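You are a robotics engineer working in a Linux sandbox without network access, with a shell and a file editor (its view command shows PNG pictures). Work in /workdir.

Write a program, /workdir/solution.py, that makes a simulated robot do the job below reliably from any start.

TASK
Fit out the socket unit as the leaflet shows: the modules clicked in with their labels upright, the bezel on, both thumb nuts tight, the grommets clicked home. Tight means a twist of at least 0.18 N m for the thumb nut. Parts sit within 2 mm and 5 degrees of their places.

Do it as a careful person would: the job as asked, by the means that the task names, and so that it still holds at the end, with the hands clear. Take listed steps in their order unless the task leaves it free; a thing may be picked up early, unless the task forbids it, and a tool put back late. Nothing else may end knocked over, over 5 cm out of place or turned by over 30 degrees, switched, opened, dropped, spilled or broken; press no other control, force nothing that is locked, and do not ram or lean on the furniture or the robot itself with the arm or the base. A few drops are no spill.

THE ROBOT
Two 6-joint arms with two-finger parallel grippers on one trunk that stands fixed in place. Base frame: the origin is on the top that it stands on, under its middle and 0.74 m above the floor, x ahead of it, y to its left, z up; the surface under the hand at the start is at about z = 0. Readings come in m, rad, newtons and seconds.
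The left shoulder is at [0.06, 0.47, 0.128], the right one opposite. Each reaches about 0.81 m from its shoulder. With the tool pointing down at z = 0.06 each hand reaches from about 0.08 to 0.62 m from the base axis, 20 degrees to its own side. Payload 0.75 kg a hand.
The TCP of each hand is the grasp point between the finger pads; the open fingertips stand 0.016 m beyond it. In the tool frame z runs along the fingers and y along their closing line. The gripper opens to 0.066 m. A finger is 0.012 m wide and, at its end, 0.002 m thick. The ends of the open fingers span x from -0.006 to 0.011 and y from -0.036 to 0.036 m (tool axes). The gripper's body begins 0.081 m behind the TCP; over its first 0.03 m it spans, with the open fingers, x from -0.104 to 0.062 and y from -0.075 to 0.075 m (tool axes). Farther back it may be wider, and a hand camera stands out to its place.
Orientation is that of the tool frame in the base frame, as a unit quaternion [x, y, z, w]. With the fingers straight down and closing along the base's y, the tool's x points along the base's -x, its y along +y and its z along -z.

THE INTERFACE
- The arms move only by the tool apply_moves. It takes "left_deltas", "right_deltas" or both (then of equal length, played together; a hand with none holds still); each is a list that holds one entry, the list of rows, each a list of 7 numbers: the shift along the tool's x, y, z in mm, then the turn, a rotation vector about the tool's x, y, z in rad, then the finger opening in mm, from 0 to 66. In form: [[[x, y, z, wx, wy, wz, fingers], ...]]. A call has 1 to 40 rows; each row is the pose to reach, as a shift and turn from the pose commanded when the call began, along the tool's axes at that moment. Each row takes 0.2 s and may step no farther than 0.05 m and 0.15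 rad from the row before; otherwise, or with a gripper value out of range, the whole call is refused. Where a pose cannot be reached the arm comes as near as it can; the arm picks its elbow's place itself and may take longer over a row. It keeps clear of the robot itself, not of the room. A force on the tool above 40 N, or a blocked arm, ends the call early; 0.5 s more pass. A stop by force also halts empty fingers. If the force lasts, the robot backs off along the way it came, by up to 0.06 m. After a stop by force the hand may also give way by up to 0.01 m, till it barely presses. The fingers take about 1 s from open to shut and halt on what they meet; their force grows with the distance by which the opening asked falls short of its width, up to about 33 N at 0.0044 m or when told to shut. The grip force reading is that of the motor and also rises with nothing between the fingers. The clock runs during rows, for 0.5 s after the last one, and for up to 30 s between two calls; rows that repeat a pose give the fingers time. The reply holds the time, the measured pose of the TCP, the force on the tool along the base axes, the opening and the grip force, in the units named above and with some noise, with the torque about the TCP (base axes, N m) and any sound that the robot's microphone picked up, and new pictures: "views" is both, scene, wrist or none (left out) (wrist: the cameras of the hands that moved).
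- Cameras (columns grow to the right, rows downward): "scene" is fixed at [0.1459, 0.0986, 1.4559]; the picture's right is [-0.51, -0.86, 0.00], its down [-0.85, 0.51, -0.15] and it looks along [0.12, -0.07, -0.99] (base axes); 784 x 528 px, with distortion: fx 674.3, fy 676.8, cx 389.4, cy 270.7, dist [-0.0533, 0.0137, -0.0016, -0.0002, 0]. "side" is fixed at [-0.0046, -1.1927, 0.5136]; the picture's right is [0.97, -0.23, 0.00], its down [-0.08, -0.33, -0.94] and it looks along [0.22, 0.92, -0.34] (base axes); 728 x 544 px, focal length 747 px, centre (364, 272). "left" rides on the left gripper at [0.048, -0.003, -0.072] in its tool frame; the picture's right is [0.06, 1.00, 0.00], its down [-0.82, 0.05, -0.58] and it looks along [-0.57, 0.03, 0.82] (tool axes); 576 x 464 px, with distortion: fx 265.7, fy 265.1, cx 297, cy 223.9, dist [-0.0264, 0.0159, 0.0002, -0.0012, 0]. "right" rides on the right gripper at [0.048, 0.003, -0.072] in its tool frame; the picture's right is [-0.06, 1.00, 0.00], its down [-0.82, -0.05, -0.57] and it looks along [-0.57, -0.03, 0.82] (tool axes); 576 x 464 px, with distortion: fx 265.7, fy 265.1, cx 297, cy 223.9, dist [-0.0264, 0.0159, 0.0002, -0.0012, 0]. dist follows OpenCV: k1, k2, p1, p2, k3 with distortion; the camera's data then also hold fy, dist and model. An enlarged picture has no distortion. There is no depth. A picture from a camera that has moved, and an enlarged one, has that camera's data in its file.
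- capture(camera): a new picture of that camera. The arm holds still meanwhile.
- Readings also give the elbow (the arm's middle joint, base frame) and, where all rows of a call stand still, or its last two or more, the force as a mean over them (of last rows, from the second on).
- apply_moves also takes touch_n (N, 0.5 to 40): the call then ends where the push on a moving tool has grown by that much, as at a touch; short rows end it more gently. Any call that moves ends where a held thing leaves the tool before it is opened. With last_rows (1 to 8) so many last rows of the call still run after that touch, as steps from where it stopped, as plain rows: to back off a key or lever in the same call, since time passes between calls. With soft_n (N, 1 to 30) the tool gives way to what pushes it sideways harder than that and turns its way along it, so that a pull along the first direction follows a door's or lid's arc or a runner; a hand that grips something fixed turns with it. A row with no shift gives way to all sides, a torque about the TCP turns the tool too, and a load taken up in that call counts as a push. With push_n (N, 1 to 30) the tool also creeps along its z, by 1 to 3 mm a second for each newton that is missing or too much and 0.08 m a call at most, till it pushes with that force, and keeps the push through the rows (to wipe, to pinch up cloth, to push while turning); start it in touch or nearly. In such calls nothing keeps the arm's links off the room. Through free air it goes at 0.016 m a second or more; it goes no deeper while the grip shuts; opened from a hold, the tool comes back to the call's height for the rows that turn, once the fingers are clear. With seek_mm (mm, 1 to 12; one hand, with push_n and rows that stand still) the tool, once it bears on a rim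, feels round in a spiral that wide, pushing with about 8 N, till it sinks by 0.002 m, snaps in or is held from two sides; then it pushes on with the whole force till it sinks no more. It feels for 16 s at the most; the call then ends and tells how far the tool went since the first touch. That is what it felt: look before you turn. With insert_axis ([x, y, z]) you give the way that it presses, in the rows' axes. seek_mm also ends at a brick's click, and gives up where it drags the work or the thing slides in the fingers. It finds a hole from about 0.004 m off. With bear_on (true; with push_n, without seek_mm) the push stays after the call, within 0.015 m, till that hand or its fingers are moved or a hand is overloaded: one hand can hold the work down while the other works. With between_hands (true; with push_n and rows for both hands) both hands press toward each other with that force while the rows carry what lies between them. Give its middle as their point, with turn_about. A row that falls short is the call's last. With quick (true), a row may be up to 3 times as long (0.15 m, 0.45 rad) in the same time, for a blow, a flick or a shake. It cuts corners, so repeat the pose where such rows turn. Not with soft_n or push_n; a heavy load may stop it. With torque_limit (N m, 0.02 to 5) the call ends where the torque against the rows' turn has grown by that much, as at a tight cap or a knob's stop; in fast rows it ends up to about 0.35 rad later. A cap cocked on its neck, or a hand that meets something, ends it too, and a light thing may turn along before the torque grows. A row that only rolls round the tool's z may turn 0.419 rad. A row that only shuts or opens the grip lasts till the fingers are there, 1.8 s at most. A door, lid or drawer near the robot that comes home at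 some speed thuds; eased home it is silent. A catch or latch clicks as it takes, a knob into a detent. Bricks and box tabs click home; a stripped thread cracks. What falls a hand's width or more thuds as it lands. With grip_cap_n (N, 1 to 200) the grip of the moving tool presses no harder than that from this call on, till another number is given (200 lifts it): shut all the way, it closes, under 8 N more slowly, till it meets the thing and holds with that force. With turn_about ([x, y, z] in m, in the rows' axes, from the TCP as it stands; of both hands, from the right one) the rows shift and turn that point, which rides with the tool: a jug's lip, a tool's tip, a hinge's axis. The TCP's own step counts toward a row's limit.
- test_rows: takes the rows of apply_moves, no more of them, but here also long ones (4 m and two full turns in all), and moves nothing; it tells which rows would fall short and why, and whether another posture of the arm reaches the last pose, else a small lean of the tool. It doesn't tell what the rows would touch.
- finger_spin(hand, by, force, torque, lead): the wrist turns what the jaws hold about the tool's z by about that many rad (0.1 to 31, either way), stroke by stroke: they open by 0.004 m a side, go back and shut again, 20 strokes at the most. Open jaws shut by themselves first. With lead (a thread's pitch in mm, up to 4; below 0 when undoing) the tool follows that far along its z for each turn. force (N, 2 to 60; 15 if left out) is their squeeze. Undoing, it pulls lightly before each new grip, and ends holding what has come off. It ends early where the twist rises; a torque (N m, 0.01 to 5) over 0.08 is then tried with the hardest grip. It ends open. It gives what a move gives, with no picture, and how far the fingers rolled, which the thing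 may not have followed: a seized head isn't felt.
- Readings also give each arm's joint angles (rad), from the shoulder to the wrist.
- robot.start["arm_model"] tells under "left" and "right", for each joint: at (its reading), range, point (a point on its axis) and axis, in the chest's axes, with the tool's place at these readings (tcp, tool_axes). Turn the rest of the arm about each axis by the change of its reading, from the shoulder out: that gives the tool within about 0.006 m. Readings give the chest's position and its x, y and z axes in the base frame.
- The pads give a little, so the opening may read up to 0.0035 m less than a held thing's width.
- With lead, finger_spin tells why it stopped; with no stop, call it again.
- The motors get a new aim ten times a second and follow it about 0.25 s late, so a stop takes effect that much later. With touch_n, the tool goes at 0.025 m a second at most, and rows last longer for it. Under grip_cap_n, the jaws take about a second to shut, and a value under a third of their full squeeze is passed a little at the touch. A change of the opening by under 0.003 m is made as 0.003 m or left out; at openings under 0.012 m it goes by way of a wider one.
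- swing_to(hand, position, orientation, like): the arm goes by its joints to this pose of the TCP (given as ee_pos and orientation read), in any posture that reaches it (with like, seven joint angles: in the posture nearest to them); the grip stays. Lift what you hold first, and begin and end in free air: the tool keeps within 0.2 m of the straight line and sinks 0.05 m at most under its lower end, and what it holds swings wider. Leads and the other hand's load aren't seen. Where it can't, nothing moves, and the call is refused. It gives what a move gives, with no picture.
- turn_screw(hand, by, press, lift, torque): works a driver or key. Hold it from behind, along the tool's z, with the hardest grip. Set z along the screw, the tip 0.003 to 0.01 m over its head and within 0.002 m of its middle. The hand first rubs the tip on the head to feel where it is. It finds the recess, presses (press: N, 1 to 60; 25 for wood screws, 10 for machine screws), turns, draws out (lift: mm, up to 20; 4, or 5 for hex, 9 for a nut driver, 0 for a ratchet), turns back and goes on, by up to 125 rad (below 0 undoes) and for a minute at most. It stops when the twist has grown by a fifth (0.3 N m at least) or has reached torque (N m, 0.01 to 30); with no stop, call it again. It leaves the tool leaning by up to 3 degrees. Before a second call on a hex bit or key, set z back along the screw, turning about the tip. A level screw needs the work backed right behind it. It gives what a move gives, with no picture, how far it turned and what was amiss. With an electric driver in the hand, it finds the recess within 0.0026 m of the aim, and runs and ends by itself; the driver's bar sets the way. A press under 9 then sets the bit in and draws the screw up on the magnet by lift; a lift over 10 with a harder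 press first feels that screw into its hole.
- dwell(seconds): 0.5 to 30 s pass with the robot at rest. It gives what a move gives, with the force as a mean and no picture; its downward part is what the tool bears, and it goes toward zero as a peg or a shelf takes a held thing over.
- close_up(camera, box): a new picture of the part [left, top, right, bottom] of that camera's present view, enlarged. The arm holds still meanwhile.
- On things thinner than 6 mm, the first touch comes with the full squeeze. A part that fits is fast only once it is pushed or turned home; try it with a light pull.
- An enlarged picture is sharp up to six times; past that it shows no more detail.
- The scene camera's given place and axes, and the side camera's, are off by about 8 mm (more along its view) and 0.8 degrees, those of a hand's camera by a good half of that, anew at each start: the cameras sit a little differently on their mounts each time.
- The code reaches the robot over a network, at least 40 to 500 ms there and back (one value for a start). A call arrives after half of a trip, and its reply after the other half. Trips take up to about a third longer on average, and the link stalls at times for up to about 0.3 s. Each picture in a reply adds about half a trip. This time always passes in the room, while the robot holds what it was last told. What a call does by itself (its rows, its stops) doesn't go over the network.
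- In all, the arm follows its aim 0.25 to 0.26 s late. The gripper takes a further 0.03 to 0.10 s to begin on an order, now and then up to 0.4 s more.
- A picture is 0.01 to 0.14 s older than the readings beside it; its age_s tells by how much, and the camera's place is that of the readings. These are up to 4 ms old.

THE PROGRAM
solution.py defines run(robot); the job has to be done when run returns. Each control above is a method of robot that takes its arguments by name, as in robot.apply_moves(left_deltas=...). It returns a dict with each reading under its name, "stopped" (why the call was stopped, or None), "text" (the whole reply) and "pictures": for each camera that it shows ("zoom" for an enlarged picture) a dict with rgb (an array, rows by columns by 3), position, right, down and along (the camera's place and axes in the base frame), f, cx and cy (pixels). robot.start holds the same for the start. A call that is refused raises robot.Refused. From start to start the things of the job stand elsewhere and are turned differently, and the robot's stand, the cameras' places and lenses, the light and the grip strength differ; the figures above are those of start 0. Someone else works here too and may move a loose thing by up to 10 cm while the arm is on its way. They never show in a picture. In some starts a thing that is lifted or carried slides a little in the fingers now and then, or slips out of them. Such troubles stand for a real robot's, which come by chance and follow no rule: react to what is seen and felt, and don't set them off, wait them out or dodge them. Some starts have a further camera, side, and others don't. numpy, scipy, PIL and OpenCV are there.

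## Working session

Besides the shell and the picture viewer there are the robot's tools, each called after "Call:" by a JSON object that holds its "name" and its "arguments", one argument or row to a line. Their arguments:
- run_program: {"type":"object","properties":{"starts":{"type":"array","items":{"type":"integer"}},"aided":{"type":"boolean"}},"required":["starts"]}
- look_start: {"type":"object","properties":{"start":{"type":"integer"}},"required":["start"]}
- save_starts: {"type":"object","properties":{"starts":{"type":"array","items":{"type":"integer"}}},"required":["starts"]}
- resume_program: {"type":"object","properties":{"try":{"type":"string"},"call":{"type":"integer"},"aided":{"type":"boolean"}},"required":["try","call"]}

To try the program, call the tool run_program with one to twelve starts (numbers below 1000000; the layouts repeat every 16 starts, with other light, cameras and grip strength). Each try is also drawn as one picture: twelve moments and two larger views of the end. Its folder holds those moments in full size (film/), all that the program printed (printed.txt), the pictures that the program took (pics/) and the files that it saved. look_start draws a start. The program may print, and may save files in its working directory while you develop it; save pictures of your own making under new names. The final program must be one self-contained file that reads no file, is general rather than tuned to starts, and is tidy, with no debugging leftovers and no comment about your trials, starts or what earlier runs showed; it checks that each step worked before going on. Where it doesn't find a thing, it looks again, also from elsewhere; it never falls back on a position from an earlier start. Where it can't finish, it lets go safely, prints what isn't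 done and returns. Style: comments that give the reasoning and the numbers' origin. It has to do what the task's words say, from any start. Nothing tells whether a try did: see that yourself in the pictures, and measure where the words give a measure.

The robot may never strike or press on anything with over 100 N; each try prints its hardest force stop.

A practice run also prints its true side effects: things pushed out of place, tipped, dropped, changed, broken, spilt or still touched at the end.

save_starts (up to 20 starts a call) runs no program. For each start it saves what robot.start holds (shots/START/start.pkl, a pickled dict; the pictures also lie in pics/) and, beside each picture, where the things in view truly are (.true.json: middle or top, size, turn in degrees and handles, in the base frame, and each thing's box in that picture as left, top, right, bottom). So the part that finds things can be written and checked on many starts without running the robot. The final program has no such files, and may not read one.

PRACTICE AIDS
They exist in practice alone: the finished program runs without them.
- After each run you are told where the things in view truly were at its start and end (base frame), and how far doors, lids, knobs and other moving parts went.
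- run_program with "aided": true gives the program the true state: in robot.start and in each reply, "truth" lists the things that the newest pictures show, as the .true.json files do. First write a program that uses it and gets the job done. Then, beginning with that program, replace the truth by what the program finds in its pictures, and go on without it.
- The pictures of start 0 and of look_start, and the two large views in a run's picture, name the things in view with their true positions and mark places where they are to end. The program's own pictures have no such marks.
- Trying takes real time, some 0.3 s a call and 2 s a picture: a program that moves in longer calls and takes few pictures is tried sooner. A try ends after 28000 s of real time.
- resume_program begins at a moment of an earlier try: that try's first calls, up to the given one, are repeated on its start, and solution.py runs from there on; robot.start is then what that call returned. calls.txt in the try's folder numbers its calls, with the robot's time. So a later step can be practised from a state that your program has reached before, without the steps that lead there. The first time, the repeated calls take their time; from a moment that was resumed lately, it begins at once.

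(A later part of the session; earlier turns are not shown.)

```bash
cd /workdir; ls; wc -l src/*.py exp/*.py; cat src/a_geom.py src/c_kin.py src/d_arm.py
```

```text
build.py
dev.py
ed.py
exp
pics
runs
shots
solution.py
src
start0
tmp
tools_mont.py
   175 src/a_geom.py
   322 src/b_see.py
    91 src/c_kin.py
   195 src/d_arm.py
   197 src/e_parts.py
   139 src/f_cal.py
   276 src/g_bench.py
   115 src/h_plan.py
   256 src/i_do.py
    32 exp/base.py
    91 exp/devkit.py
    36 exp/e1.py
    12 exp/e2.py
     8 exp/e3.py
    27 exp/e4.py
     9 exp/e5.py
    16 exp/e6.py
    19 exp/e7.py
    21 exp/e8.py
     6 exp/guard.py
    26 exp/kin.py
    79 exp/vis.py
  2148 total
import collections
import copy
import functools
import itertools
import math
import re

import cv2
import numpy as np
from scipy.spatial import ConvexHull
from scipy.spatial.transform import Rotation

MM = 1e-3
DEG = np.pi / 180
X, Y, Z = np.eye(3)


# ---------------------------------------------------------------- poses (4 x 4, metres)

def turn(vector):
    """The pose that only turns, by a rotation vector."""
    T = np.eye(4)
    T[:3, :3] = Rotation.from_rotvec(vector).as_matrix()
    return T


def shift(x, y=None, z=None):
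    """The pose that only shifts, by a vector or by three numbers."""
    T = np.eye(4)
    T[:3, 3] = x if y is None else (x, y, z)
    return T


def inv(T):
    out = np.eye(4)
    out[:3, :3] = T[:3, :3].T
    out[:3, 3] = -T[:3, :3].T @ T[:3, 3]
    return out


def carry(T, points):
    return points @ T[:3, :3].T + T[:3, 3]


def rotvec(T):
    return Rotation.from_matrix(T[:3, :3]).as_rotvec()


def gap(A, B):
    """The shift and the turn (base axes) that lead from pose A to pose B."""
    return np.r_[B[:3, 3] - A[:3, 3], rotvec(B @ inv(A))]


def nudge(T, step):
    """T shifted by step[:3] and turned about its own origin by step[3:] (base axes)."""
    out = turn(step[3:]) @ T
    out[:3, 3] = T[:3, 3] + step[:3]
    return out


def norm(v):
    return np.linalg.norm(v, axis=-1)


def raised(T, height):
    return shift(0, 0, height) @ T


def heading(T):
    return np.arctan2(T[1, 0], T[0, 0])


def level(T, z):
    """T stood level at height z, with its heading kept."""
    return shift(T[0, 3], T[1, 3], z) @ turn(Z * heading(T))


DOWN = turn(Y * np.pi)      # fingers straight down, closing along y


# ---------------------------------------------------------------- shapes

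def slab(size_x, size_y, z0, z1, x=0.0, y=0.0):
    """Corners of a box, from millimetres: the lower ring, then the upper one."""
    ring = np.array([(-1, -1), (1, -1), (1, 1), (-1, 1)]) * (size_x / 2, size_y / 2) + (x, y)
    return np.array([(*p, z) for z in (z0, z1) for p in ring]) * MM


def drum(diameter, z0, z1, x=0.0, y=0.0, sides=24):
    """Corners of an upright cylinder, likewise."""
    a = np.arange(sides) * 2 * np.pi / sides
    ring = np.c_[np.cos(a), np.sin(a)] * diameter / 2 / np.cos(np.pi / sides) + (x, y)
    return np.array([(*p, z) for z in (z0, z1) for p in ring]) * MM


def rim(prism):
    """The edges round the top of a slab or drum."""
    top = prism[len(prism) // 2:]
    return list(zip(top, np.roll(top, -1, axis=0)))


def edges_of(prism):
    """All its edges; a drum has no upright ones."""
    n = len(prism) // 2
    return rim(prism) + rim(prism[::-1]) + (list(zip(prism[:n], prism[n:])) if n == 4 else [])


def planes_of(corners):
    """A convex solid as its faces' planes: normal and offset, positive outside."""
    return np.unique(np.round(ConvexHull(corners).equations, 6), axis=0)


def placed(T, solids):
    back = inv(T)
    return [planes @ back for planes in solids]


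def distance(points, planes):
    """How far points lie outside a convex solid (too little, off its corners)."""
    return (points @ planes[:, :3].T + planes[:, 3]).max(axis=-1)


def spread(segments, step):
    """Points along segments, about one step apart, each with its stretch of the segment."""
    points, stretches = [], []
    for a, b in segments:
        n = max(1, round(norm(b - a) / step))
        points += [a + (b - a) * (i + 0.5) / n for i in range(n)]
        stretches += [(b - a) / n] * n
    return np.array(points), np.array(stretches)


def skin(corners, step):
    """Points on the faces of a convex solid, about one step apart and clear of its edges."""
    hull, points = ConvexHull(corners), []
    for plane in planes_of(corners):
        face = hull.points[np.abs(hull.points @ plane[:3] + plane[3]) < 1e-5]
        middle = face.mean(axis=0)
        sides = face[1:] - face[0]
        u = sides[norm(sides).argmin()] / norm(sides).min()
        axes = np.array([u, np.cross(plane[:3], u)])
        sizes = np.ptp((face - middle) @ axes.T, axis=0)
        counts = np.maximum(np.round(sizes / step), 1).astype(int)
        grid = itertools.product(*((np.arange(n) + 0.5) / n - 0.5 for n in counts))
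        points += [middle + (np.array(cell) * sizes) @ axes for cell in grid]
    points = np.array(points)
    return points[distance(points, planes_of(corners)) < 1e-5]


def outline(corners, step):
    """Points all over a slab or drum: its corners, its edges and its faces."""
    return np.vstack([corners, spread(edges_of(corners), step)[0], skin(corners, 1.5 * step)])


class Shape:
    """A thing as the cameras and the hands meet it: convex solids, edges, coloured faces."""

    def __init__(self, prisms, edges, paint=(), step=3 * MM):
        self.prisms, self.corners = list(prisms), np.vstack(prisms)
        self.solids = [planes_of(p) for p in prisms]
        self.points, self.stretches = spread(edges, step)
        self.paint = list(paint)            # pairs of a colour's name and points that have it
        self.middle = (self.corners.min(axis=0) + self.corners.max(axis=0)) / 2

    def joined(self, part, T):
        """This shape with another one fixed to it at T; edges that are buried drop out."""
        both = copy.copy(self)
        both.prisms = self.prisms + [carry(T, p) for p in part.prisms]
        both.solids = self.solids + placed(T, part.solids)
        points = np.vstack([self.points, carry(T, part.points)])
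        stretches = np.vstack([self.stretches, part.stretches @ T[:3, :3].T])
        bare = np.min([distance(points, planes) for planes in both.solids], axis=0) > -0.5 * MM
        both.points, both.stretches = points[bare], stretches[bare]
        both.paint = self.paint + [(name, carry(T, spots)) for name, spots in part.paint]
        return both


# ---------------------------------------------------------------- the arms' kinematics

def about(axis, angle):
    """Rotation matrices about the x, y or z axis (0, 1, 2), for one angle or many."""
    c, s = np.cos(angle), np.sin(angle)
    R = np.zeros(np.shape(angle) + (3, 3))
    i, j = (axis + 1) % 3, (axis + 2) % 3
    R[..., axis, axis] = 1
    R[..., i, i], R[..., i, j], R[..., j, i], R[..., j, j] = c, -s, s, c
    return R


class Chain:
    """The six turning joints of an arm: waist, shoulder, elbow, forearm roll, wrist bend, wrist roll.

    Both arms are alike but for the sense in which three joints are read. The links' lengths are
    those between the joint axes of robot.start["arm_model"].
    """
    UPPER = np.array([0.06, 0.0, 0.3])      # shoulder to elbow, with the shoulder at 0
    FORE, HAND = 0.3, 0.2                   # elbow to wrist, wrist to TCP
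    TOOL = about(1, np.pi / 2)              # the tool's z runs along the hand's link

    def __init__(self, model, chest):
        joints = [0, 1, 3, 4, 5, 6]
        self.sense = np.where([1, 0, 0, 1, 0, 1], np.sign(model["axis"][0][2]), 1.0)
        self.limits = np.sort(np.array(model["range"])[joints] * self.sense[:, None], axis=1)
        self.shoulder = np.array(model["point"][1]) + np.round(chest, 3)

    def forward(self, q):
        """The tool's pose, and a point and the direction of each joint's axis."""
        waist = about(2, q[..., 0])
        upper = waist @ about(1, q[..., 1])
        fore = upper @ about(1, q[..., 2] - np.pi / 2)
        rolled = fore @ about(0, q[..., 3])
        bent = rolled @ about(1, q[..., 4])
        elbow = self.shoulder + upper @ self.UPPER
        wrist = elbow + self.FORE * fore[..., 0]
        T = np.zeros(q.shape[:-1] + (4, 4))
        T[..., :3, :3] = bent @ about(0, q[..., 5]) @ self.TOOL
        T[..., :3, 3], T[..., 3, 3] = wrist + self.HAND * bent[..., 0], 1
        shoulder = np.broadcast_to(self.shoulder, elbow.shape)
        points = np.stack([shoulder, shoulder, elbow, wrist, wrist, wrist], axis=-2)
        axes = np.stack([waist[..., 2], waist[..., 1], upper[..., 1],
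                         fore[..., 0], rolled[..., 1], bent[..., 0]], axis=-2)
        return T, points, axes

    def pose(self, q):
        return self.forward(q)[0]

    def inverse(self, T):
        """Joint angles for one pose or many, elbow up and wrist bent down; out of reach, stretched."""
        R = T[..., :3, :3] @ self.TOOL.T
        wrist = T[..., :3, 3] - self.HAND * R[..., 0] - self.shoulder
        upper, span = norm(self.UPPER), norm(wrist)
        kink = np.arctan2(self.UPPER[0], self.UPPER[2])

        def corner(a, b, c):
            return np.arccos(np.clip((a * a + b * b - c * c) / (2 * a * b), -1, 1))

        waist = np.arctan2(wrist[..., 1], wrist[..., 0])
        shoulder = np.arccos(wrist[..., 2] / span) - corner(upper, span, self.FORE) - kink
        elbow = np.pi - corner(upper, self.FORE, span) + kink
        M = np.swapaxes(about(2, waist) @ about(1, shoulder + elbow - np.pi / 2), -1, -2) @ R
        return np.stack([waist, shoulder, elbow, np.arctan2(M[..., 1, 0], -M[..., 2, 0]),
                         np.arccos(np.clip(M[..., 0, 0], -1, 1)),
                         np.arctan2(M[..., 0, 1], M[..., 0, 2])], axis=-1)

    def jacobian(self, q):
        T, points, axes = self.forward(q)
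        return np.c_[np.cross(axes, T[:3, 3] - points), axes].T


def way_between(start, goal):
    """Joint angles on the straight way between two postures, in steps that one row can take."""
    span = np.abs(goal - start)
    count = int(np.ceil(max(span @ (0.6, 0.6, 0.45, 0.2, 0.2, 0) / 0.04, span.sum() / 0.115, 1)))
    return start + (goal - start) * np.linspace(0, 1, count + 1)[1:, None]


def least_squares(residual, count, rounds=4):
    """Gauss-Newton from zero; residuals beyond three standard deviations count less and less."""
    x = np.zeros(count)
    for k in range(rounds):
        r = residual(x)
        if k < 2:
            J = np.stack([(residual(x + step) - r) / 1e-6 for step in 1e-6 * np.eye(count)], axis=1)
        weight = 1 / (1 + (r / 3) ** 2) if k > 1 else np.ones(len(r))
        x -= np.linalg.solve(J.T @ (J * weight[:, None]), J.T @ (weight * r))
    return x


# ---------------------------------------------------------------- moving an arm

# The hand cameras' poses in the tool frame, as the robot reckons them.
MOUNTS = {"left": shift(0.0475, -0.0029, -0.0716) @ turn([-0.4900, -0.4616, 1.4595]),
          "right": shift(0.0475, 0.0029, -0.0716) @ turn([-0.4685, -0.4981, 1.5747])}
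TIP = 16 * MM               # the fingertips stand this far beyond the TCP
WIDE = 66 * MM              # the gripper's full opening


# Behind the fingers (tool frame, mm): their rail, the camera, the bracket opposite it, the wrist.
HAND_BODY = [slab(56, 152, -115, -80), slab(32, 44, -110, -60, 46), slab(96, 48, -155, -80, -69),
             drum(80, -230, -110, sides=8)]


def finger_prisms(opening):
    """The two wedge-shaped fingers in the tool frame."""
    finger = np.vstack([slab(56, 24, -62, -44, 0, 15), slab(13, 3, 16, 16, 0, 1.5)[:4]]) + Y * opening / 2
    return [finger, finger * (1, -1, 1)]


class Mishap(Exception):
    """A step didn't go as planned; the part in hand has to be seen to afresh."""


class Arm(Camera):
    """One arm: where its tool truly is, and moves that allow for its sag and friction.

    The true joint angles are the read ones plus offsets, which calibrate() finds. A joint comes to
    rest at aim + sag - band when it was moving up, and at aim + sag + band when it was moving down.
    """
    STIFFNESS = np.array([43, 265, 227, 35, 50, 10])        # N m a radian, from the readings under load

    def __init__(self, robot, name):
        super().__init__(robot, name)
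        self.chain = Chain(robot.start["arm_model"][name], robot.start["chest position"])
        self.offsets, self.mount = np.zeros(6), MOUNTS[name]
        self.learnt = np.zeros((2, 6))          # what is to be added to the usual sag and band
        self.read(robot.start)
        self.aim, self.asked = self.q, WIDE
        self.load = self.grasp = self.hold = None       # what it holds, how, and its pose in the tool frame

    def read(self, reply):
        T = shift(np.array(reply[self.name + "_ee_pos"], float))
        T[:3, :3] = Rotation.from_quat(reply[self.name + "_orientation"]).as_matrix()
        self.q = self.chain.inverse(T)
        self.opening = reply[self.name + "_gripper_width"]
        self.force = np.array(reply[self.name + "_contact_force"], float)
        self.reply = reply

    @property
    def pose(self):
        return self.chain.pose(self.q + self.offsets)

    def joints(self, T):
        return (self.chain.inverse(T) - self.offsets + np.pi) % (2 * np.pi) - np.pi

    def play(self, q):
        """Sag and band (rad); both grow with the lever that the arm's weight has about each joint."""
        T, points, axes = self.chain.forward(q)
        weights = np.array([[0, 0, 0], [.35, .35, .3], [0, .6, .4], [0, 0, 1], [0, 0, 1], [0, 0, 0]])
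        lever = np.cross(weights @ [points[2], points[4], T[:3, 3]] - points, axes)[:, 2]
        usual = np.array([lever * (0, 50, 42, 33, 20, 0), (2.5, 4.5, 3, 3, 3.5, 3.5) + np.abs(lever) * (0, 25, 20, 10, 0, 0)])
        return usual / 1000 + self.learnt

    def learn(self, sense):
        """After a move through free air, the joints that moved tell their sag and their friction."""
        sag, band = self.play(self.q)
        miss = (self.q - (self.aim + sag - sense * band)) * np.abs(sense)
        self.learnt = np.clip(self.learnt + (0.35 * miss, -0.2 * miss * sense), [[-0.012], [-0.003]], [[0.012], [0.005]])

    def send(self, aims, opening=None, **options):
        """Command these joint angles one after another, in as many rows and calls as that takes."""
        self.asked = self.asked if opening is None else opening
        stops = [self.aim, *aims]
        aims = np.vstack([way_between(a, b) for a, b in zip(stops, stops[1:])])
        for batch in np.array_split(aims, np.ceil(len(aims) / 24)):     # 24 rows turn by less than half a turn
            steps = inv(self.chain.pose(self.aim)) @ self.chain.pose(batch)
            rows = [[float(v) for v in (*step[:3, 3] / MM, *rotvec(step), self.asked / MM)] for step in steps]
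            self.read(self.robot.apply_moves(**{self.name + "_deltas": [rows]}, **options))
            self.aim = batch[-1]
            self.check()

    def check(self):
        """After a stop, the pose that the arm has got to is the commanded one."""
        if self.reply["stopped"]:
            self.aim = self.q
            raise Mishap(f"the {self.name} arm was stopped: {self.reply['stopped']}")

    def follow(self, goals, free=True, **options):
        """Lead the joints through these angles; each is aimed past its goal by its friction."""
        last, aims, sense = self.q, [], np.zeros(6)
        for goal in goals:
            moves = np.abs(goal - last) > 0.7e-3
            sense = np.where(moves, np.sign(goal - last), sense)
            last = np.where(moves, goal, last)
            sag, band = self.play(goal)
            aims.append(goal - sag + sense * band)
        self.send(aims, **options)
        if free:
            if np.abs(self.q - goals[-1]).max() > 0.1:
                self.swing(self.q)
                raise Mishap(f"the {self.name} arm fell short of its goal")
            self.learn(sense)

    def line(self, T, step=30 * MM, **options):
        """A straight move of the tool."""
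        start = self.pose
        way = gap(start, T)
        count = int(np.ceil(max(norm(way[:3]) / step, norm(way[3:]) / (3.3 * step), 1)))
        goals = np.array([self.joints(nudge(start, way * (k + 1) / count)) for k in range(count)])
        low, high = self.chain.limits.T
        if np.abs(np.diff([self.q, *goals], axis=0)).max() > 1 or (np.clip(goals[-1], low, high) != goals[-1]).any():
            raise Mishap(f"the {self.name} arm's joints don't allow that move")
        self.follow(goals, **options)

    def settle(self, T, within):
        """Correct until it is that close to its place.

        The joints step by 1.5 mrad, which is up to 0.8 mm for the large ones. So the last bit is
        left to the wrist, whose short lever gives fine steps for a tilt too slight to matter.
        """
        for _ in range(6):
            if self.miss(T) < within:
                break
            goal = self.joints(T)
            if self.miss(T) < 2 * MM and abs(gap(self.pose, T)[2]) < 1.5 * MM:
                _, points, axes = self.chain.forward(self.q + self.offsets)
                corners = carry(self.pose, self.corners())
                levers = np.stack([(np.cross(axes[k], corners - points[k]) * (1, 1, 0.2)).ravel() for k in (3, 4, 5)])
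                goal = self.q + np.r_[0, 0, 0, np.linalg.lstsq(levers.T, self.misses(T).ravel(), rcond=None)[0]]
            self.follow([goal])
        return self.miss(T)

    def bear(self, T, force):
        """Push the fingertips straight down with some newtons, the tool being held up at about T.

        A deeper aim alone would also bend the wrist, whose side force jams a part in its hole.
        """
        q = self.joints(T)
        _, points, axes = self.chain.forward(q + self.offsets)
        bend = force * np.cross(carry(T, Z * TIP) - points, axes)[:, 2] / self.STIFFNESS
        sag, band = self.play(q)
        aim = q - sag + bend + band * np.tanh(bend / band)
        self.send(np.linspace(self.aim, aim, 6)[1:])

    def corners(self):
        """The corners of the load, or else round the fingertips, in the tool frame."""
        return carry(self.hold, self.load.shape.corners) if self.load else cube(Z * TIP, 0.012)

    def misses(self, T):
        """How far each of them is from where it would be with the tool at T; height matters less."""
        return (carry(T, self.corners()) - carry(self.pose, self.corners())) * (1, 1, 0.2)

    def miss(self, T):
        return norm(self.misses(T)).max()

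    def swing(self, q):
        """A long move by the joints; it also makes the commanded pose known again after a stop."""
        sense = np.sign(q - self.q) * (np.abs(q - self.q) > 0.02)
        sag, band = self.play(q)
        aim = q - sag + sense * band
        T = self.chain.pose(aim)
        self.read(self.robot.swing_to(hand=self.name, position=T[:3, 3].tolist(),
                                      orientation=Rotation.from_matrix(T[:3, :3]).as_quat().tolist(),
                                      like=np.insert(aim * self.chain.sense, 2, 0.0).tolist()))
        self.aim = aim
        self.check()

    def grip(self, opening, rows=1, **options):
        """Set the fingers' opening (m) with the arm at rest."""
        self.send([self.aim] * rows, min(opening, WIDE), **options)

    def holds(self):
        """Whether the shut fingers stand as far apart as the load is wide; the pads give by up to 3.5 mm."""
        return -5 * MM < self.opening - self.grasp.width < 2.5 * MM

    def frame(self):
        return View(self.first, self.pose @ self.mount)

    def view(self, picture):
        """A picture of this hand's camera, placed by the calibrated arm."""
        q = self.chain.inverse(given_pose(picture) @ inv(MOUNTS[self.name]))
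        tool = self.chain.pose(q + self.offsets)
        view = View(picture, tool @ self.mount, placed(tool, map(planes_of, finger_prisms(self.opening))), self.gains)
        view.q, view.tool = q, tool
        return view

    def shadow(self):
        """Solids that hold the whole arm with room to spare, for what it may hide."""
        T, joints, _ = self.chain.forward(self.q + self.offsets)
        links = [np.vstack([cube(joints[k], 0.06), cube(joints[k + 1], 0.06)]) for k in (1, 2)]
        hand = carry(T, np.vstack([*HAND_BODY, *finger_prisms(0.07)]) * (1.15, 1.15, 1))
        return [planes_of(corners) for corners in (*links, hand)]
```

```bash
cd /workdir; cat src/e_parts.py src/h_plan.py
```

```text
# ---------------------------------------------------------------- the parts (as measured, in mm)

HOUSING_TOP, CAP, MODULE_HEIGHT = 45 * MM, 9 * MM, 39 * MM
BIG_BAYS = [(x, 23.5) for x in (-46, 0, 46)]
SMALL_BAYS = [(23 * (k - 2.5), -23.5) for k in range(6)]
STUDS = [(-100, -32), (100, -32)]
CABLE_HOLES = [(-100, 26), (100, 26)]


class Grasp:
    """The tool's pose in a part's frame, and the width between the fingers.

    The fingers close along the part's y turned by yaw, lean about that line, and have the middle
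    of their tips at the anchor. Flipped, the hand is turned half round.
    """

    def __init__(self, anchor, width, yaw, lean, flip):
        self.width, self.yaw, self.lean, self.flip = width * MM, yaw, lean, flip
        self.pose = (shift(np.multiply(anchor, MM)) @ turn(Z * yaw * DEG) @ turn(Y * lean * DEG) @ DOWN
                     @ turn(Z * flip * np.pi) @ shift(-Z * TIP))


def grasps_round(widths, depth, height):
    """Grasps from all round a part; widths gives, for each yaw, its width at the top and at the foot."""
    grasps = []
    for yaw, (top, foot) in widths.items():
        for lean, flip in itertools.product((0, 12, 22, 32, 48, 57, 62, 90, 122, 150, 180), (0, 1)):
            # The lower corner of a leaning fingertip, 6 mm from its middle, keeps to the depth.
            z = -depth + 6 * np.sin(lean * DEG) if lean < 40 else -min(depth - 1, height / 2)
            anchor, width = ((0, 0, z), top) if lean < 110 else ((0, 0, min(10 - height, -height / 3)), foot)
            grasps += [Grasp(anchor, width, yaw, side * lean, flip) for side in (1, -1)[:1 + (0 < lean < 180)]]
    return grasps


class Kind:
    """A shape with its telling colour, the ways it can rest on the table and the ways to hold it.

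    rests are poses over the table's origin, upright first. After a turn about its z by the
    period (degrees) its outline is the same, and after one by each of `same` the whole part is.
    entry is how far above its seat it first meets its bay, hole or stud, and pushes are the ways
    to set both fingertips on its face.
    """

    def __init__(self, shape, colour, tips=(), period=360, same=(0,), grasps=(), lift=0.0, entry=0.0, pushes=()):
        self.shape, self.colour, self.period, self.grasps = shape, colour, period, list(grasps)
        self.entry, self.pushes = entry, pushes
        self.same = [turn(Z * angle * DEG) for angle in same]
        self.rests = []
        for vector in ((0, 0, 0), *tips):
            R = turn(np.multiply(vector, DEG))
            x, y, _ = carry(R, shape.middle)
            self.rests.append(shift(-x, -y, lift - carry(R, shape.corners)[:, 2].min()) @ R)

    def rested(self, T):
        """The nearest pose in which it would truly rest on the table."""
        rest = max(self.rests, key=lambda rest: rest[2, :3] @ T[2, :3])
        M = T[:3, :3] @ rest[:3, :3].T
        x, y, _ = carry(T, self.shape.middle)
        return shift(x, y, 0) @ turn(Z * np.arctan2(M[1, 0] - M[0, 1], M[0, 0] + M[1, 1])) @ rest

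    def headings(self, rest, step):
        """That rest at all headings that look different."""
        span = self.period if abs(rest[2, 2]) > 0.9 else 360
        return [turn(Z * angle * DEG) @ rest for angle in np.arange(0, span, step)]


def housing_shape():
    """Its origin is the middle of its top, and y points to the row of big bays."""
    box = slab(250, 124, -45, 0)
    edges = edges_of(box)
    for place in CABLE_HOLES:
        edges += rim(drum(24.5, 0, -0.7, *place, sides=16))
    for place in BIG_BAYS + SMALL_BAYS:
        edges += rim(slab(42.5 if place in BIG_BAYS else 19.5, 41.5, 0, -0.7, *place))
    ends = np.array([(x, y, 0) for x in (-119, -80, 80, 119) for y in (-54, -18, 2, 54)]) * MM
    holes = np.array([(x, y + 4 * k, 0) for x, y in CABLE_HOLES + SMALL_BAYS for k in (-1, 0, 1)]) * MM
    studs = [drum(6, 0, 20, *place, sides=8) for place in STUDS]
    shape = Shape([box, *studs], edges, [("grey", ends), ("dark", holes)], step=5 * MM)
    shape.solids[0] = planes_of(slab(250, 124, -45, -2))        # so as not to hide the bevelled mouths
    return shape


def pushes_on(opening, yaws):
    return [Grasp((0, 0, 0), opening, yaw, 0, flip) for yaw in yaws for flip in (0, 1)]


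def module_kind(width, colour, pushes, marks=(), face=(), same=(0,)):
    """A cap on a body that is 3.3 mm narrower; the origin is the middle of the face."""
    cap, body = slab(width, 44.8, -8.9, 0), slab(width - 3.3, 41.5, -39, -8.9)
    paint = [("dark" if face else colour, skin(cap, 5 * MM)), ("dark", skin(body, 9 * MM)), *face]
    shape = Shape([cap, body], edges_of(cap) + edges_of(body)[4:] + list(marks), paint)
    # Lying on a side, it rests on the cap's edge and the body's foot, 3 degrees from level.
    return Kind(shape, colour, [(0, 87, 0), (87, 0, 0), (180, 0, 0)], 180, same,
                grasps_round({0: (44.8, 41.5), 90: (width, width - 3.3)}, 8, 39), entry=30 * MM, pushes=pushes)


def nut_kind():
    body, top = drum(28, -12.2, -1.5), drum(26.2, -14, 0)
    shape = Shape([np.vstack([body, top])], edges_of(body) + rim(top) + rim(drum(6.4, 0, 0, sides=10)),
                  [("brass", skin(body, 5 * MM) * (1, 1, 1.1) + Z * 1.7 * MM)])
    return Kind(shape, "brass", [(0, 90, 0)], 1, range(0, 360, 30),
                grasps_round({0: (28, 28)}, 10, 14), entry=11 * MM)


def grommet_kind():
    flange, top, stem = drum(33.9, -8.2, -1.3), drum(32.2, -1, 0), drum(23.3, -28, -8.2)
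    edges = edges_of(flange) + rim(top) + rim(drum(15.5, 0, 0, sides=12)) + rim(drum(23.3, 0, -27))
    shape = Shape([np.vstack([flange, top[24:]]), stem], edges,
                  [("dark", np.vstack([skin(drum(33.9, -8.2, 0), 6 * MM), skin(stem, 8 * MM)]))])
    return Kind(shape, "dark", [(0, 75, 0), (180, 0, 0)], 1, range(0, 360, 30),
                grasps_round({0: (33.9, 23.3)}, 8, 28), entry=20 * MM, pushes=pushes_on(20, range(0, 180, 30)))


def bezel_kind():
    rails = ([slab(260, 21, -8, 0, 0, side * 57.5) for side in (-1, 1)]
             + [slab(60.5, 136, -8, 0, side * 99.75, 0) for side in (-1, 1)])
    edges = edges_of(slab(260, 136, -8, 0)) + edges_of(slab(139, 93.8, -8, 0))
    for hole, stud in zip(CABLE_HOLES, STUDS):
        edges += rim(drum(24.9, 0, 0, *hole, sides=16)) + rim(drum(7, 0, 0, *stud, sides=8))
    # The mirror images of the cable holes are solid, which tells its two ends apart.
    spots = [(x, y, 0) for x in (-121, -80, -40, 0, 40, 80, 121) for y in (-57, 57)]
    spots += [(x + k, -22, 0) for x, _ in CABLE_HOLES for k in (-7, 0, 7)]
    shape = Shape(rails, edges, [("light", np.array(spots) * MM)], step=5 * MM)
    # Only the long rails (21 mm) can be held. Its rest is 14 mm high, and its lowest millimetre is bevelled.
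    grasps = [Grasp((x, side * 57.5, -7.3 + 6 * np.sin(abs(lean) * DEG)), 21, 0, lean, flip)
              for x in (0, -20, 20) for side in (-1, 1) for lean in (0, -12, 12, -22, 22, -32, 32) for flip in (0, 1)]
    return Kind(shape, "light", grasps=grasps, lift=15 * MM, entry=19 * MM)


def leaflet_shape():
    """A 420 x 297 mm sheet that leans back on a stand; the origin is under the middle of its lower edge."""
    lean = shift(0, 0, LEAFLET_FOOT) @ turn(X * LEAFLET_SLOPE)
    sheet = carry(lean, slab(420, 297, -2, 0, 0, 148.5))
    border = carry(lean, np.array([(x, y, 0) for x in np.linspace(-206, 206, 9) for y in (4, 293)]) * MM)
    shape = Shape([np.vstack([sheet, sheet * (1, 1, 0)])], rim(sheet), [("light", border)], step=8 * MM)
    shape.prisms = [carry(lean, slab(424, 30, -60, 0, 0, y)) for y in range(10, 300, 28)]     # a ramp in steps
    return shape


def carton_shape():
    box = slab(260, 200, -110, 0)
    return Shape([box], edges_of(box) + rim(slab(260, 50, 0, 0))[::2], [("card", skin(box, 40 * MM))], step=8 * MM)


LEAFLET_FOOT, LEAFLET_SLOPE = 8 * MM, 60 * DEG
HOUSING, BEZEL = Kind(housing_shape(), "grey"), bezel_kind()
NUT, GROMMET = nut_kind(), grommet_kind()
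LEAFLET, CARTON = Kind(leaflet_shape(), "light"), Kind(carton_shape(), "card", period=180)
REST = Kind(Shape([slab(14, 152, -14, 0, x) for x in (-80, 80)] + [slab(172, 14, -14, 0)],
                  rim(slab(172, 150, 0, 0))), "card")
MAINS = module_kind(45.3, "light", pushes_on(20, range(0, 180, 30)), rim(drum(38, 0, 0)), same=(0, 180))
# The fingers pass the switch's rocker, which mustn't be pressed, by 4 mm on either side.
SWITCH = module_kind(45.3, "red", pushes_on(37.5, [90]), rim(slab(29.5, 21.4, 0, 0, 0, -5.2)),
                     [("red", np.array([(x, y, 0) for x in (-10, -3, 3, 10) for y in (-12, -8, -3, 2)]) * MM)])
SWITCH.period = 360
LABELLED = {"green": "charging", "orange": "laptop", "purple": "video",
            "blue": "blue network", "yellow": "yellow network", "pink": "audio"}


class Thing:
    """One thing of the job: where it is known to be, and where it belongs in the housing's frame."""

    def __init__(self, name, kind, place=None, top=0.0):
        self.name, self.kind, self.shape, self.place = name, kind, kind.shape, place
        self.seat = None if place is None else shift(*np.multiply(place, MM), top)
        self.pose = None            # None while it has to be looked for
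        self.lift = None            # once it has been put into its place: how far it stands over its seat
        self.fitted = False
        self.watched = False        # whether the scene camera has seen it where it is
        self.read = False           # whether its face has told which way round it is
        self.tried = collections.Counter()      # for an arm and a grasp, what their failures add to their cost

    def solids(self):
        return placed(self.pose, self.shape.solids)

    def middle(self):
        return carry(self.pose, self.shape.middle)

    def around(self, margin, pose=None):
        """Points that enclose it with a margin, for an enlarged picture."""
        corners = carry(self.pose if pose is None else pose, self.shape.corners)
        return np.vstack([corners + step for step in cube(0, margin)])


def parts_list():
    """The parts in the order of the leaflet's steps; every label is to be on the side of the big bays."""
    return ([Thing("first mains module", MAINS, BIG_BAYS[0], CAP),
             Thing("second mains module", MAINS, BIG_BAYS[1], CAP),
             Thing("switch module", SWITCH, BIG_BAYS[2], CAP)]
            + [Thing(name + " module", module_kind(22.3, colour, pushes_on(28, [0])), bay, CAP)
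               for (colour, name), bay in zip(LABELLED.items(), SMALL_BAYS)]
            + [Thing("bezel", BEZEL, (0, 0), 9 * MM)]
            + [Thing(name + " thumb nut", NUT, stud, 23 * MM) for name, stud in zip(("first", "second"), STUDS)]
            + [Thing(name + " grommet", GROMMET, hole, 17 * MM)
               for name, hole in zip(("first", "second"), CABLE_HOLES)])


# ---------------------------------------------------------------- which hand, which grasp, by which way

HOVER = 55 * MM             # over a grasp, so that the fingertips and their load pass over all loose parts
GAPE = 14 * MM              # how much wider than a part the fingers open round it
REGRASP = 3.0               # the cost of setting a part down to take it anew; an awkward grasp costs 1 to 2


def awkwardness(arm, relief, tools, opening):
    """A cost for each of some poses of the tool: infinite where the arm can't come down to it."""
    q = arm.joints(tools)
    costs = np.full(len(tools), np.inf)
    able = np.flatnonzero(reachable(arm, q) & reachable(arm, arm.joints(raised(tools, HOVER))))
    points, ranks = hand_points(round(min(opening, WIDE) / MM))
    for chunk in np.array_split(able, 1 + len(able) // 500):
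        spare = relief.spare(tools[chunk], points, ranks)
        chunk, spare = chunk[spare > 0], spare[spare > 0]
        cramped = relief.spare(tools[chunk], points, ranks + 1) < np.minimum(spare, 0.01) - 0.014
        _, _, elbow, forearm, bend, roll = q[chunk].T
        costs[chunk] = (0.6 * (1 + tools[chunk, 2, 2]) + 0.8 * cramped + np.maximum(0.5 - spare / 0.008, 0)
                        + 0.15 * forearm ** 2 + 0.02 * roll ** 2 + 2 * np.maximum(np.abs(roll) - 2.7, 0)
                        + 2 * np.maximum(0.9 - elbow, 0) + 2 * np.maximum(elbow - 2.7, 0)
                        + 2 * np.maximum(0.6 - bend, 0))
    return costs


class Plan:
    """The cheapest way to bring a part to its seat, if need be by free spots where it is taken anew.

    A module that lies on its side has to be stood up in that way, and a part that the housing's
    nearer arm can't reach is passed on. Tables of costs run over poses, arms and grasps.
    """

    def __init__(self, bench, part):
        self.arms, self.part, self.kind = bench.arms, part, part.kind
        self.relief, self.housing = bench.relief(but=part), bench.housing.pose

    def costs(self, poses, grasps, same, gape=GAPE):
        """The table of costs, and for each entry which of the turns in `same` gives it."""
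        tools = np.array(poses)[:, None, None] @ np.array(same)[:, None] @ np.array([g.pose for g in grasps])
        # The fingers close level, and the hand comes from at least 25 degrees above the table.
        fair = (np.abs(tools[..., 2, 1]) < 0.2) & (tools[..., 2, 2] < -0.42)
        widths = np.array([g.width for g in grasps])
        table = np.full((len(self.arms), *fair.shape), np.inf)
        for (arm, costs), width in itertools.product(zip(self.arms, table), set(widths)):
            chosen = fair & (widths == width)
            if chosen.any():
                costs[chosen] = awkwardness(arm, self.relief, tools[chosen], width + gape)
        return np.swapaxes(table.min(axis=2), 0, 1), np.swapaxes(table.argmin(axis=2), 0, 1)

    def seats(self):
        """While its face hasn't been read, a part may as well be the other way round."""
        same = self.kind.same
        return same if self.part.read or len(same) > 1 else [np.eye(4), turn(Z * np.pi)]

    def finishing(self, grasps):
        """The cost of fitting it from each grasp; it is let go before the fingers meet its neighbours."""
        lift = min(18 * MM, self.kind.entry - 5 * MM)
        costs, which = self.costs([raised(self.housing @ self.part.seat, lift)], grasps, self.seats(), 8 * MM)
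        lean = np.abs([g.lean for g in grasps])
        return np.where(lean > (0 if self.kind is NUT else 32), np.inf, costs[0] + lean / 25), which[0]

    def spots(self, rests):
        """Poses on the table with free room round them."""
        size = norm((self.part.shape.corners - self.part.shape.middle)[:, :2]).max()
        places = np.array([shift(x, y, 0.01) for x in np.arange(0.1, 0.52, 0.05) for y in np.arange(-0.4, 0.41, 0.05)])
        disc = np.vstack([drum(2 * size / MM * share, 0, 0)[:24] for share in (0.3, 0.6, 0.8, 1)])
        places = places[self.relief.spare(places, disc, 3) > 0]
        return [raised(place, -0.01) @ turn(Z * angle * DEG) @ rest for place in places for rest in rests
                for angle in range(0, 1 if self.kind.period == 1 and abs(rest[2, 2]) > 0.9 else 360, 30)]

    def outlooks(self):
        """Ever fuller answers to what is left to pay from each grasp and from each spot."""
        held = self.finishing(self.kind.grasps)[0]
        yield held, [], np.zeros(0)
        for rests in (self.kind.rests[:1], self.kind.rests):
            spots = self.spots(rests)
            if spots:
                costs = self.costs(spots, self.kind.grasps, self.kind.same)[0]
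                # The arms are best known near the housing, and the way on from there is short.
                costs += 1.5 * norm(np.array(spots)[:, :2, 3] - self.housing[:2, 3])[:, None, None]
                for _ in range(3):
                    lying = REGRASP + (costs + held).min(axis=(1, 2))
                    held = np.minimum(held, (costs + lying[:, None, None]).min(axis=0))
                yield held, spots, lying

    def taking(self):
        """The arm, the grasp and the tool's pose with which to take the part."""
        costs, which = (table[0] for table in self.costs([self.part.pose], self.kind.grasps, self.kind.same))
        for (held, _, _), good in zip(self.outlooks(), (REGRASP, 1e3, 1e3)):
            total = costs + held + [[self.part.tried[arm, g] for g in self.kind.grasps] for arm in self.arms]
            a, g = np.unravel_index(total.argmin(), total.shape)
            if total[a, g] < good:
                grasp = self.kind.grasps[g]
                return self.arms[a], grasp, self.part.pose @ self.kind.same[which[a, g]] @ grasp.pose
        raise Mishap(f"no way was found to take the {self.part.name} to its place")

    def bringing(self, arm):
        """Where the arm is to bring what it holds: a turn of its seat, or else None and a spot."""
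        grasp, a = copy.copy(arm.grasp), self.arms.index(arm)
        grasp.pose = inv(arm.hold)
        direct, which = (table[a, 0] for table in self.finishing([grasp]))
        direct = direct if self.part.read else np.inf
        for _, spots, lying in self.outlooks() if direct > REGRASP else ():
            if spots:
                costs, turns = (table[:, a, 0] for table in self.costs(spots, [grasp], self.kind.same))
                k = (costs + lying).argmin()
                if costs[k] + lying[k] < direct:
                    return None, spots[k] @ self.kind.same[turns[k]]
                if direct < np.inf:
                    break
        if direct == np.inf:
            raise Mishap(f"no place was found for the {self.part.name}")
        return self.kind.same[which], None
```

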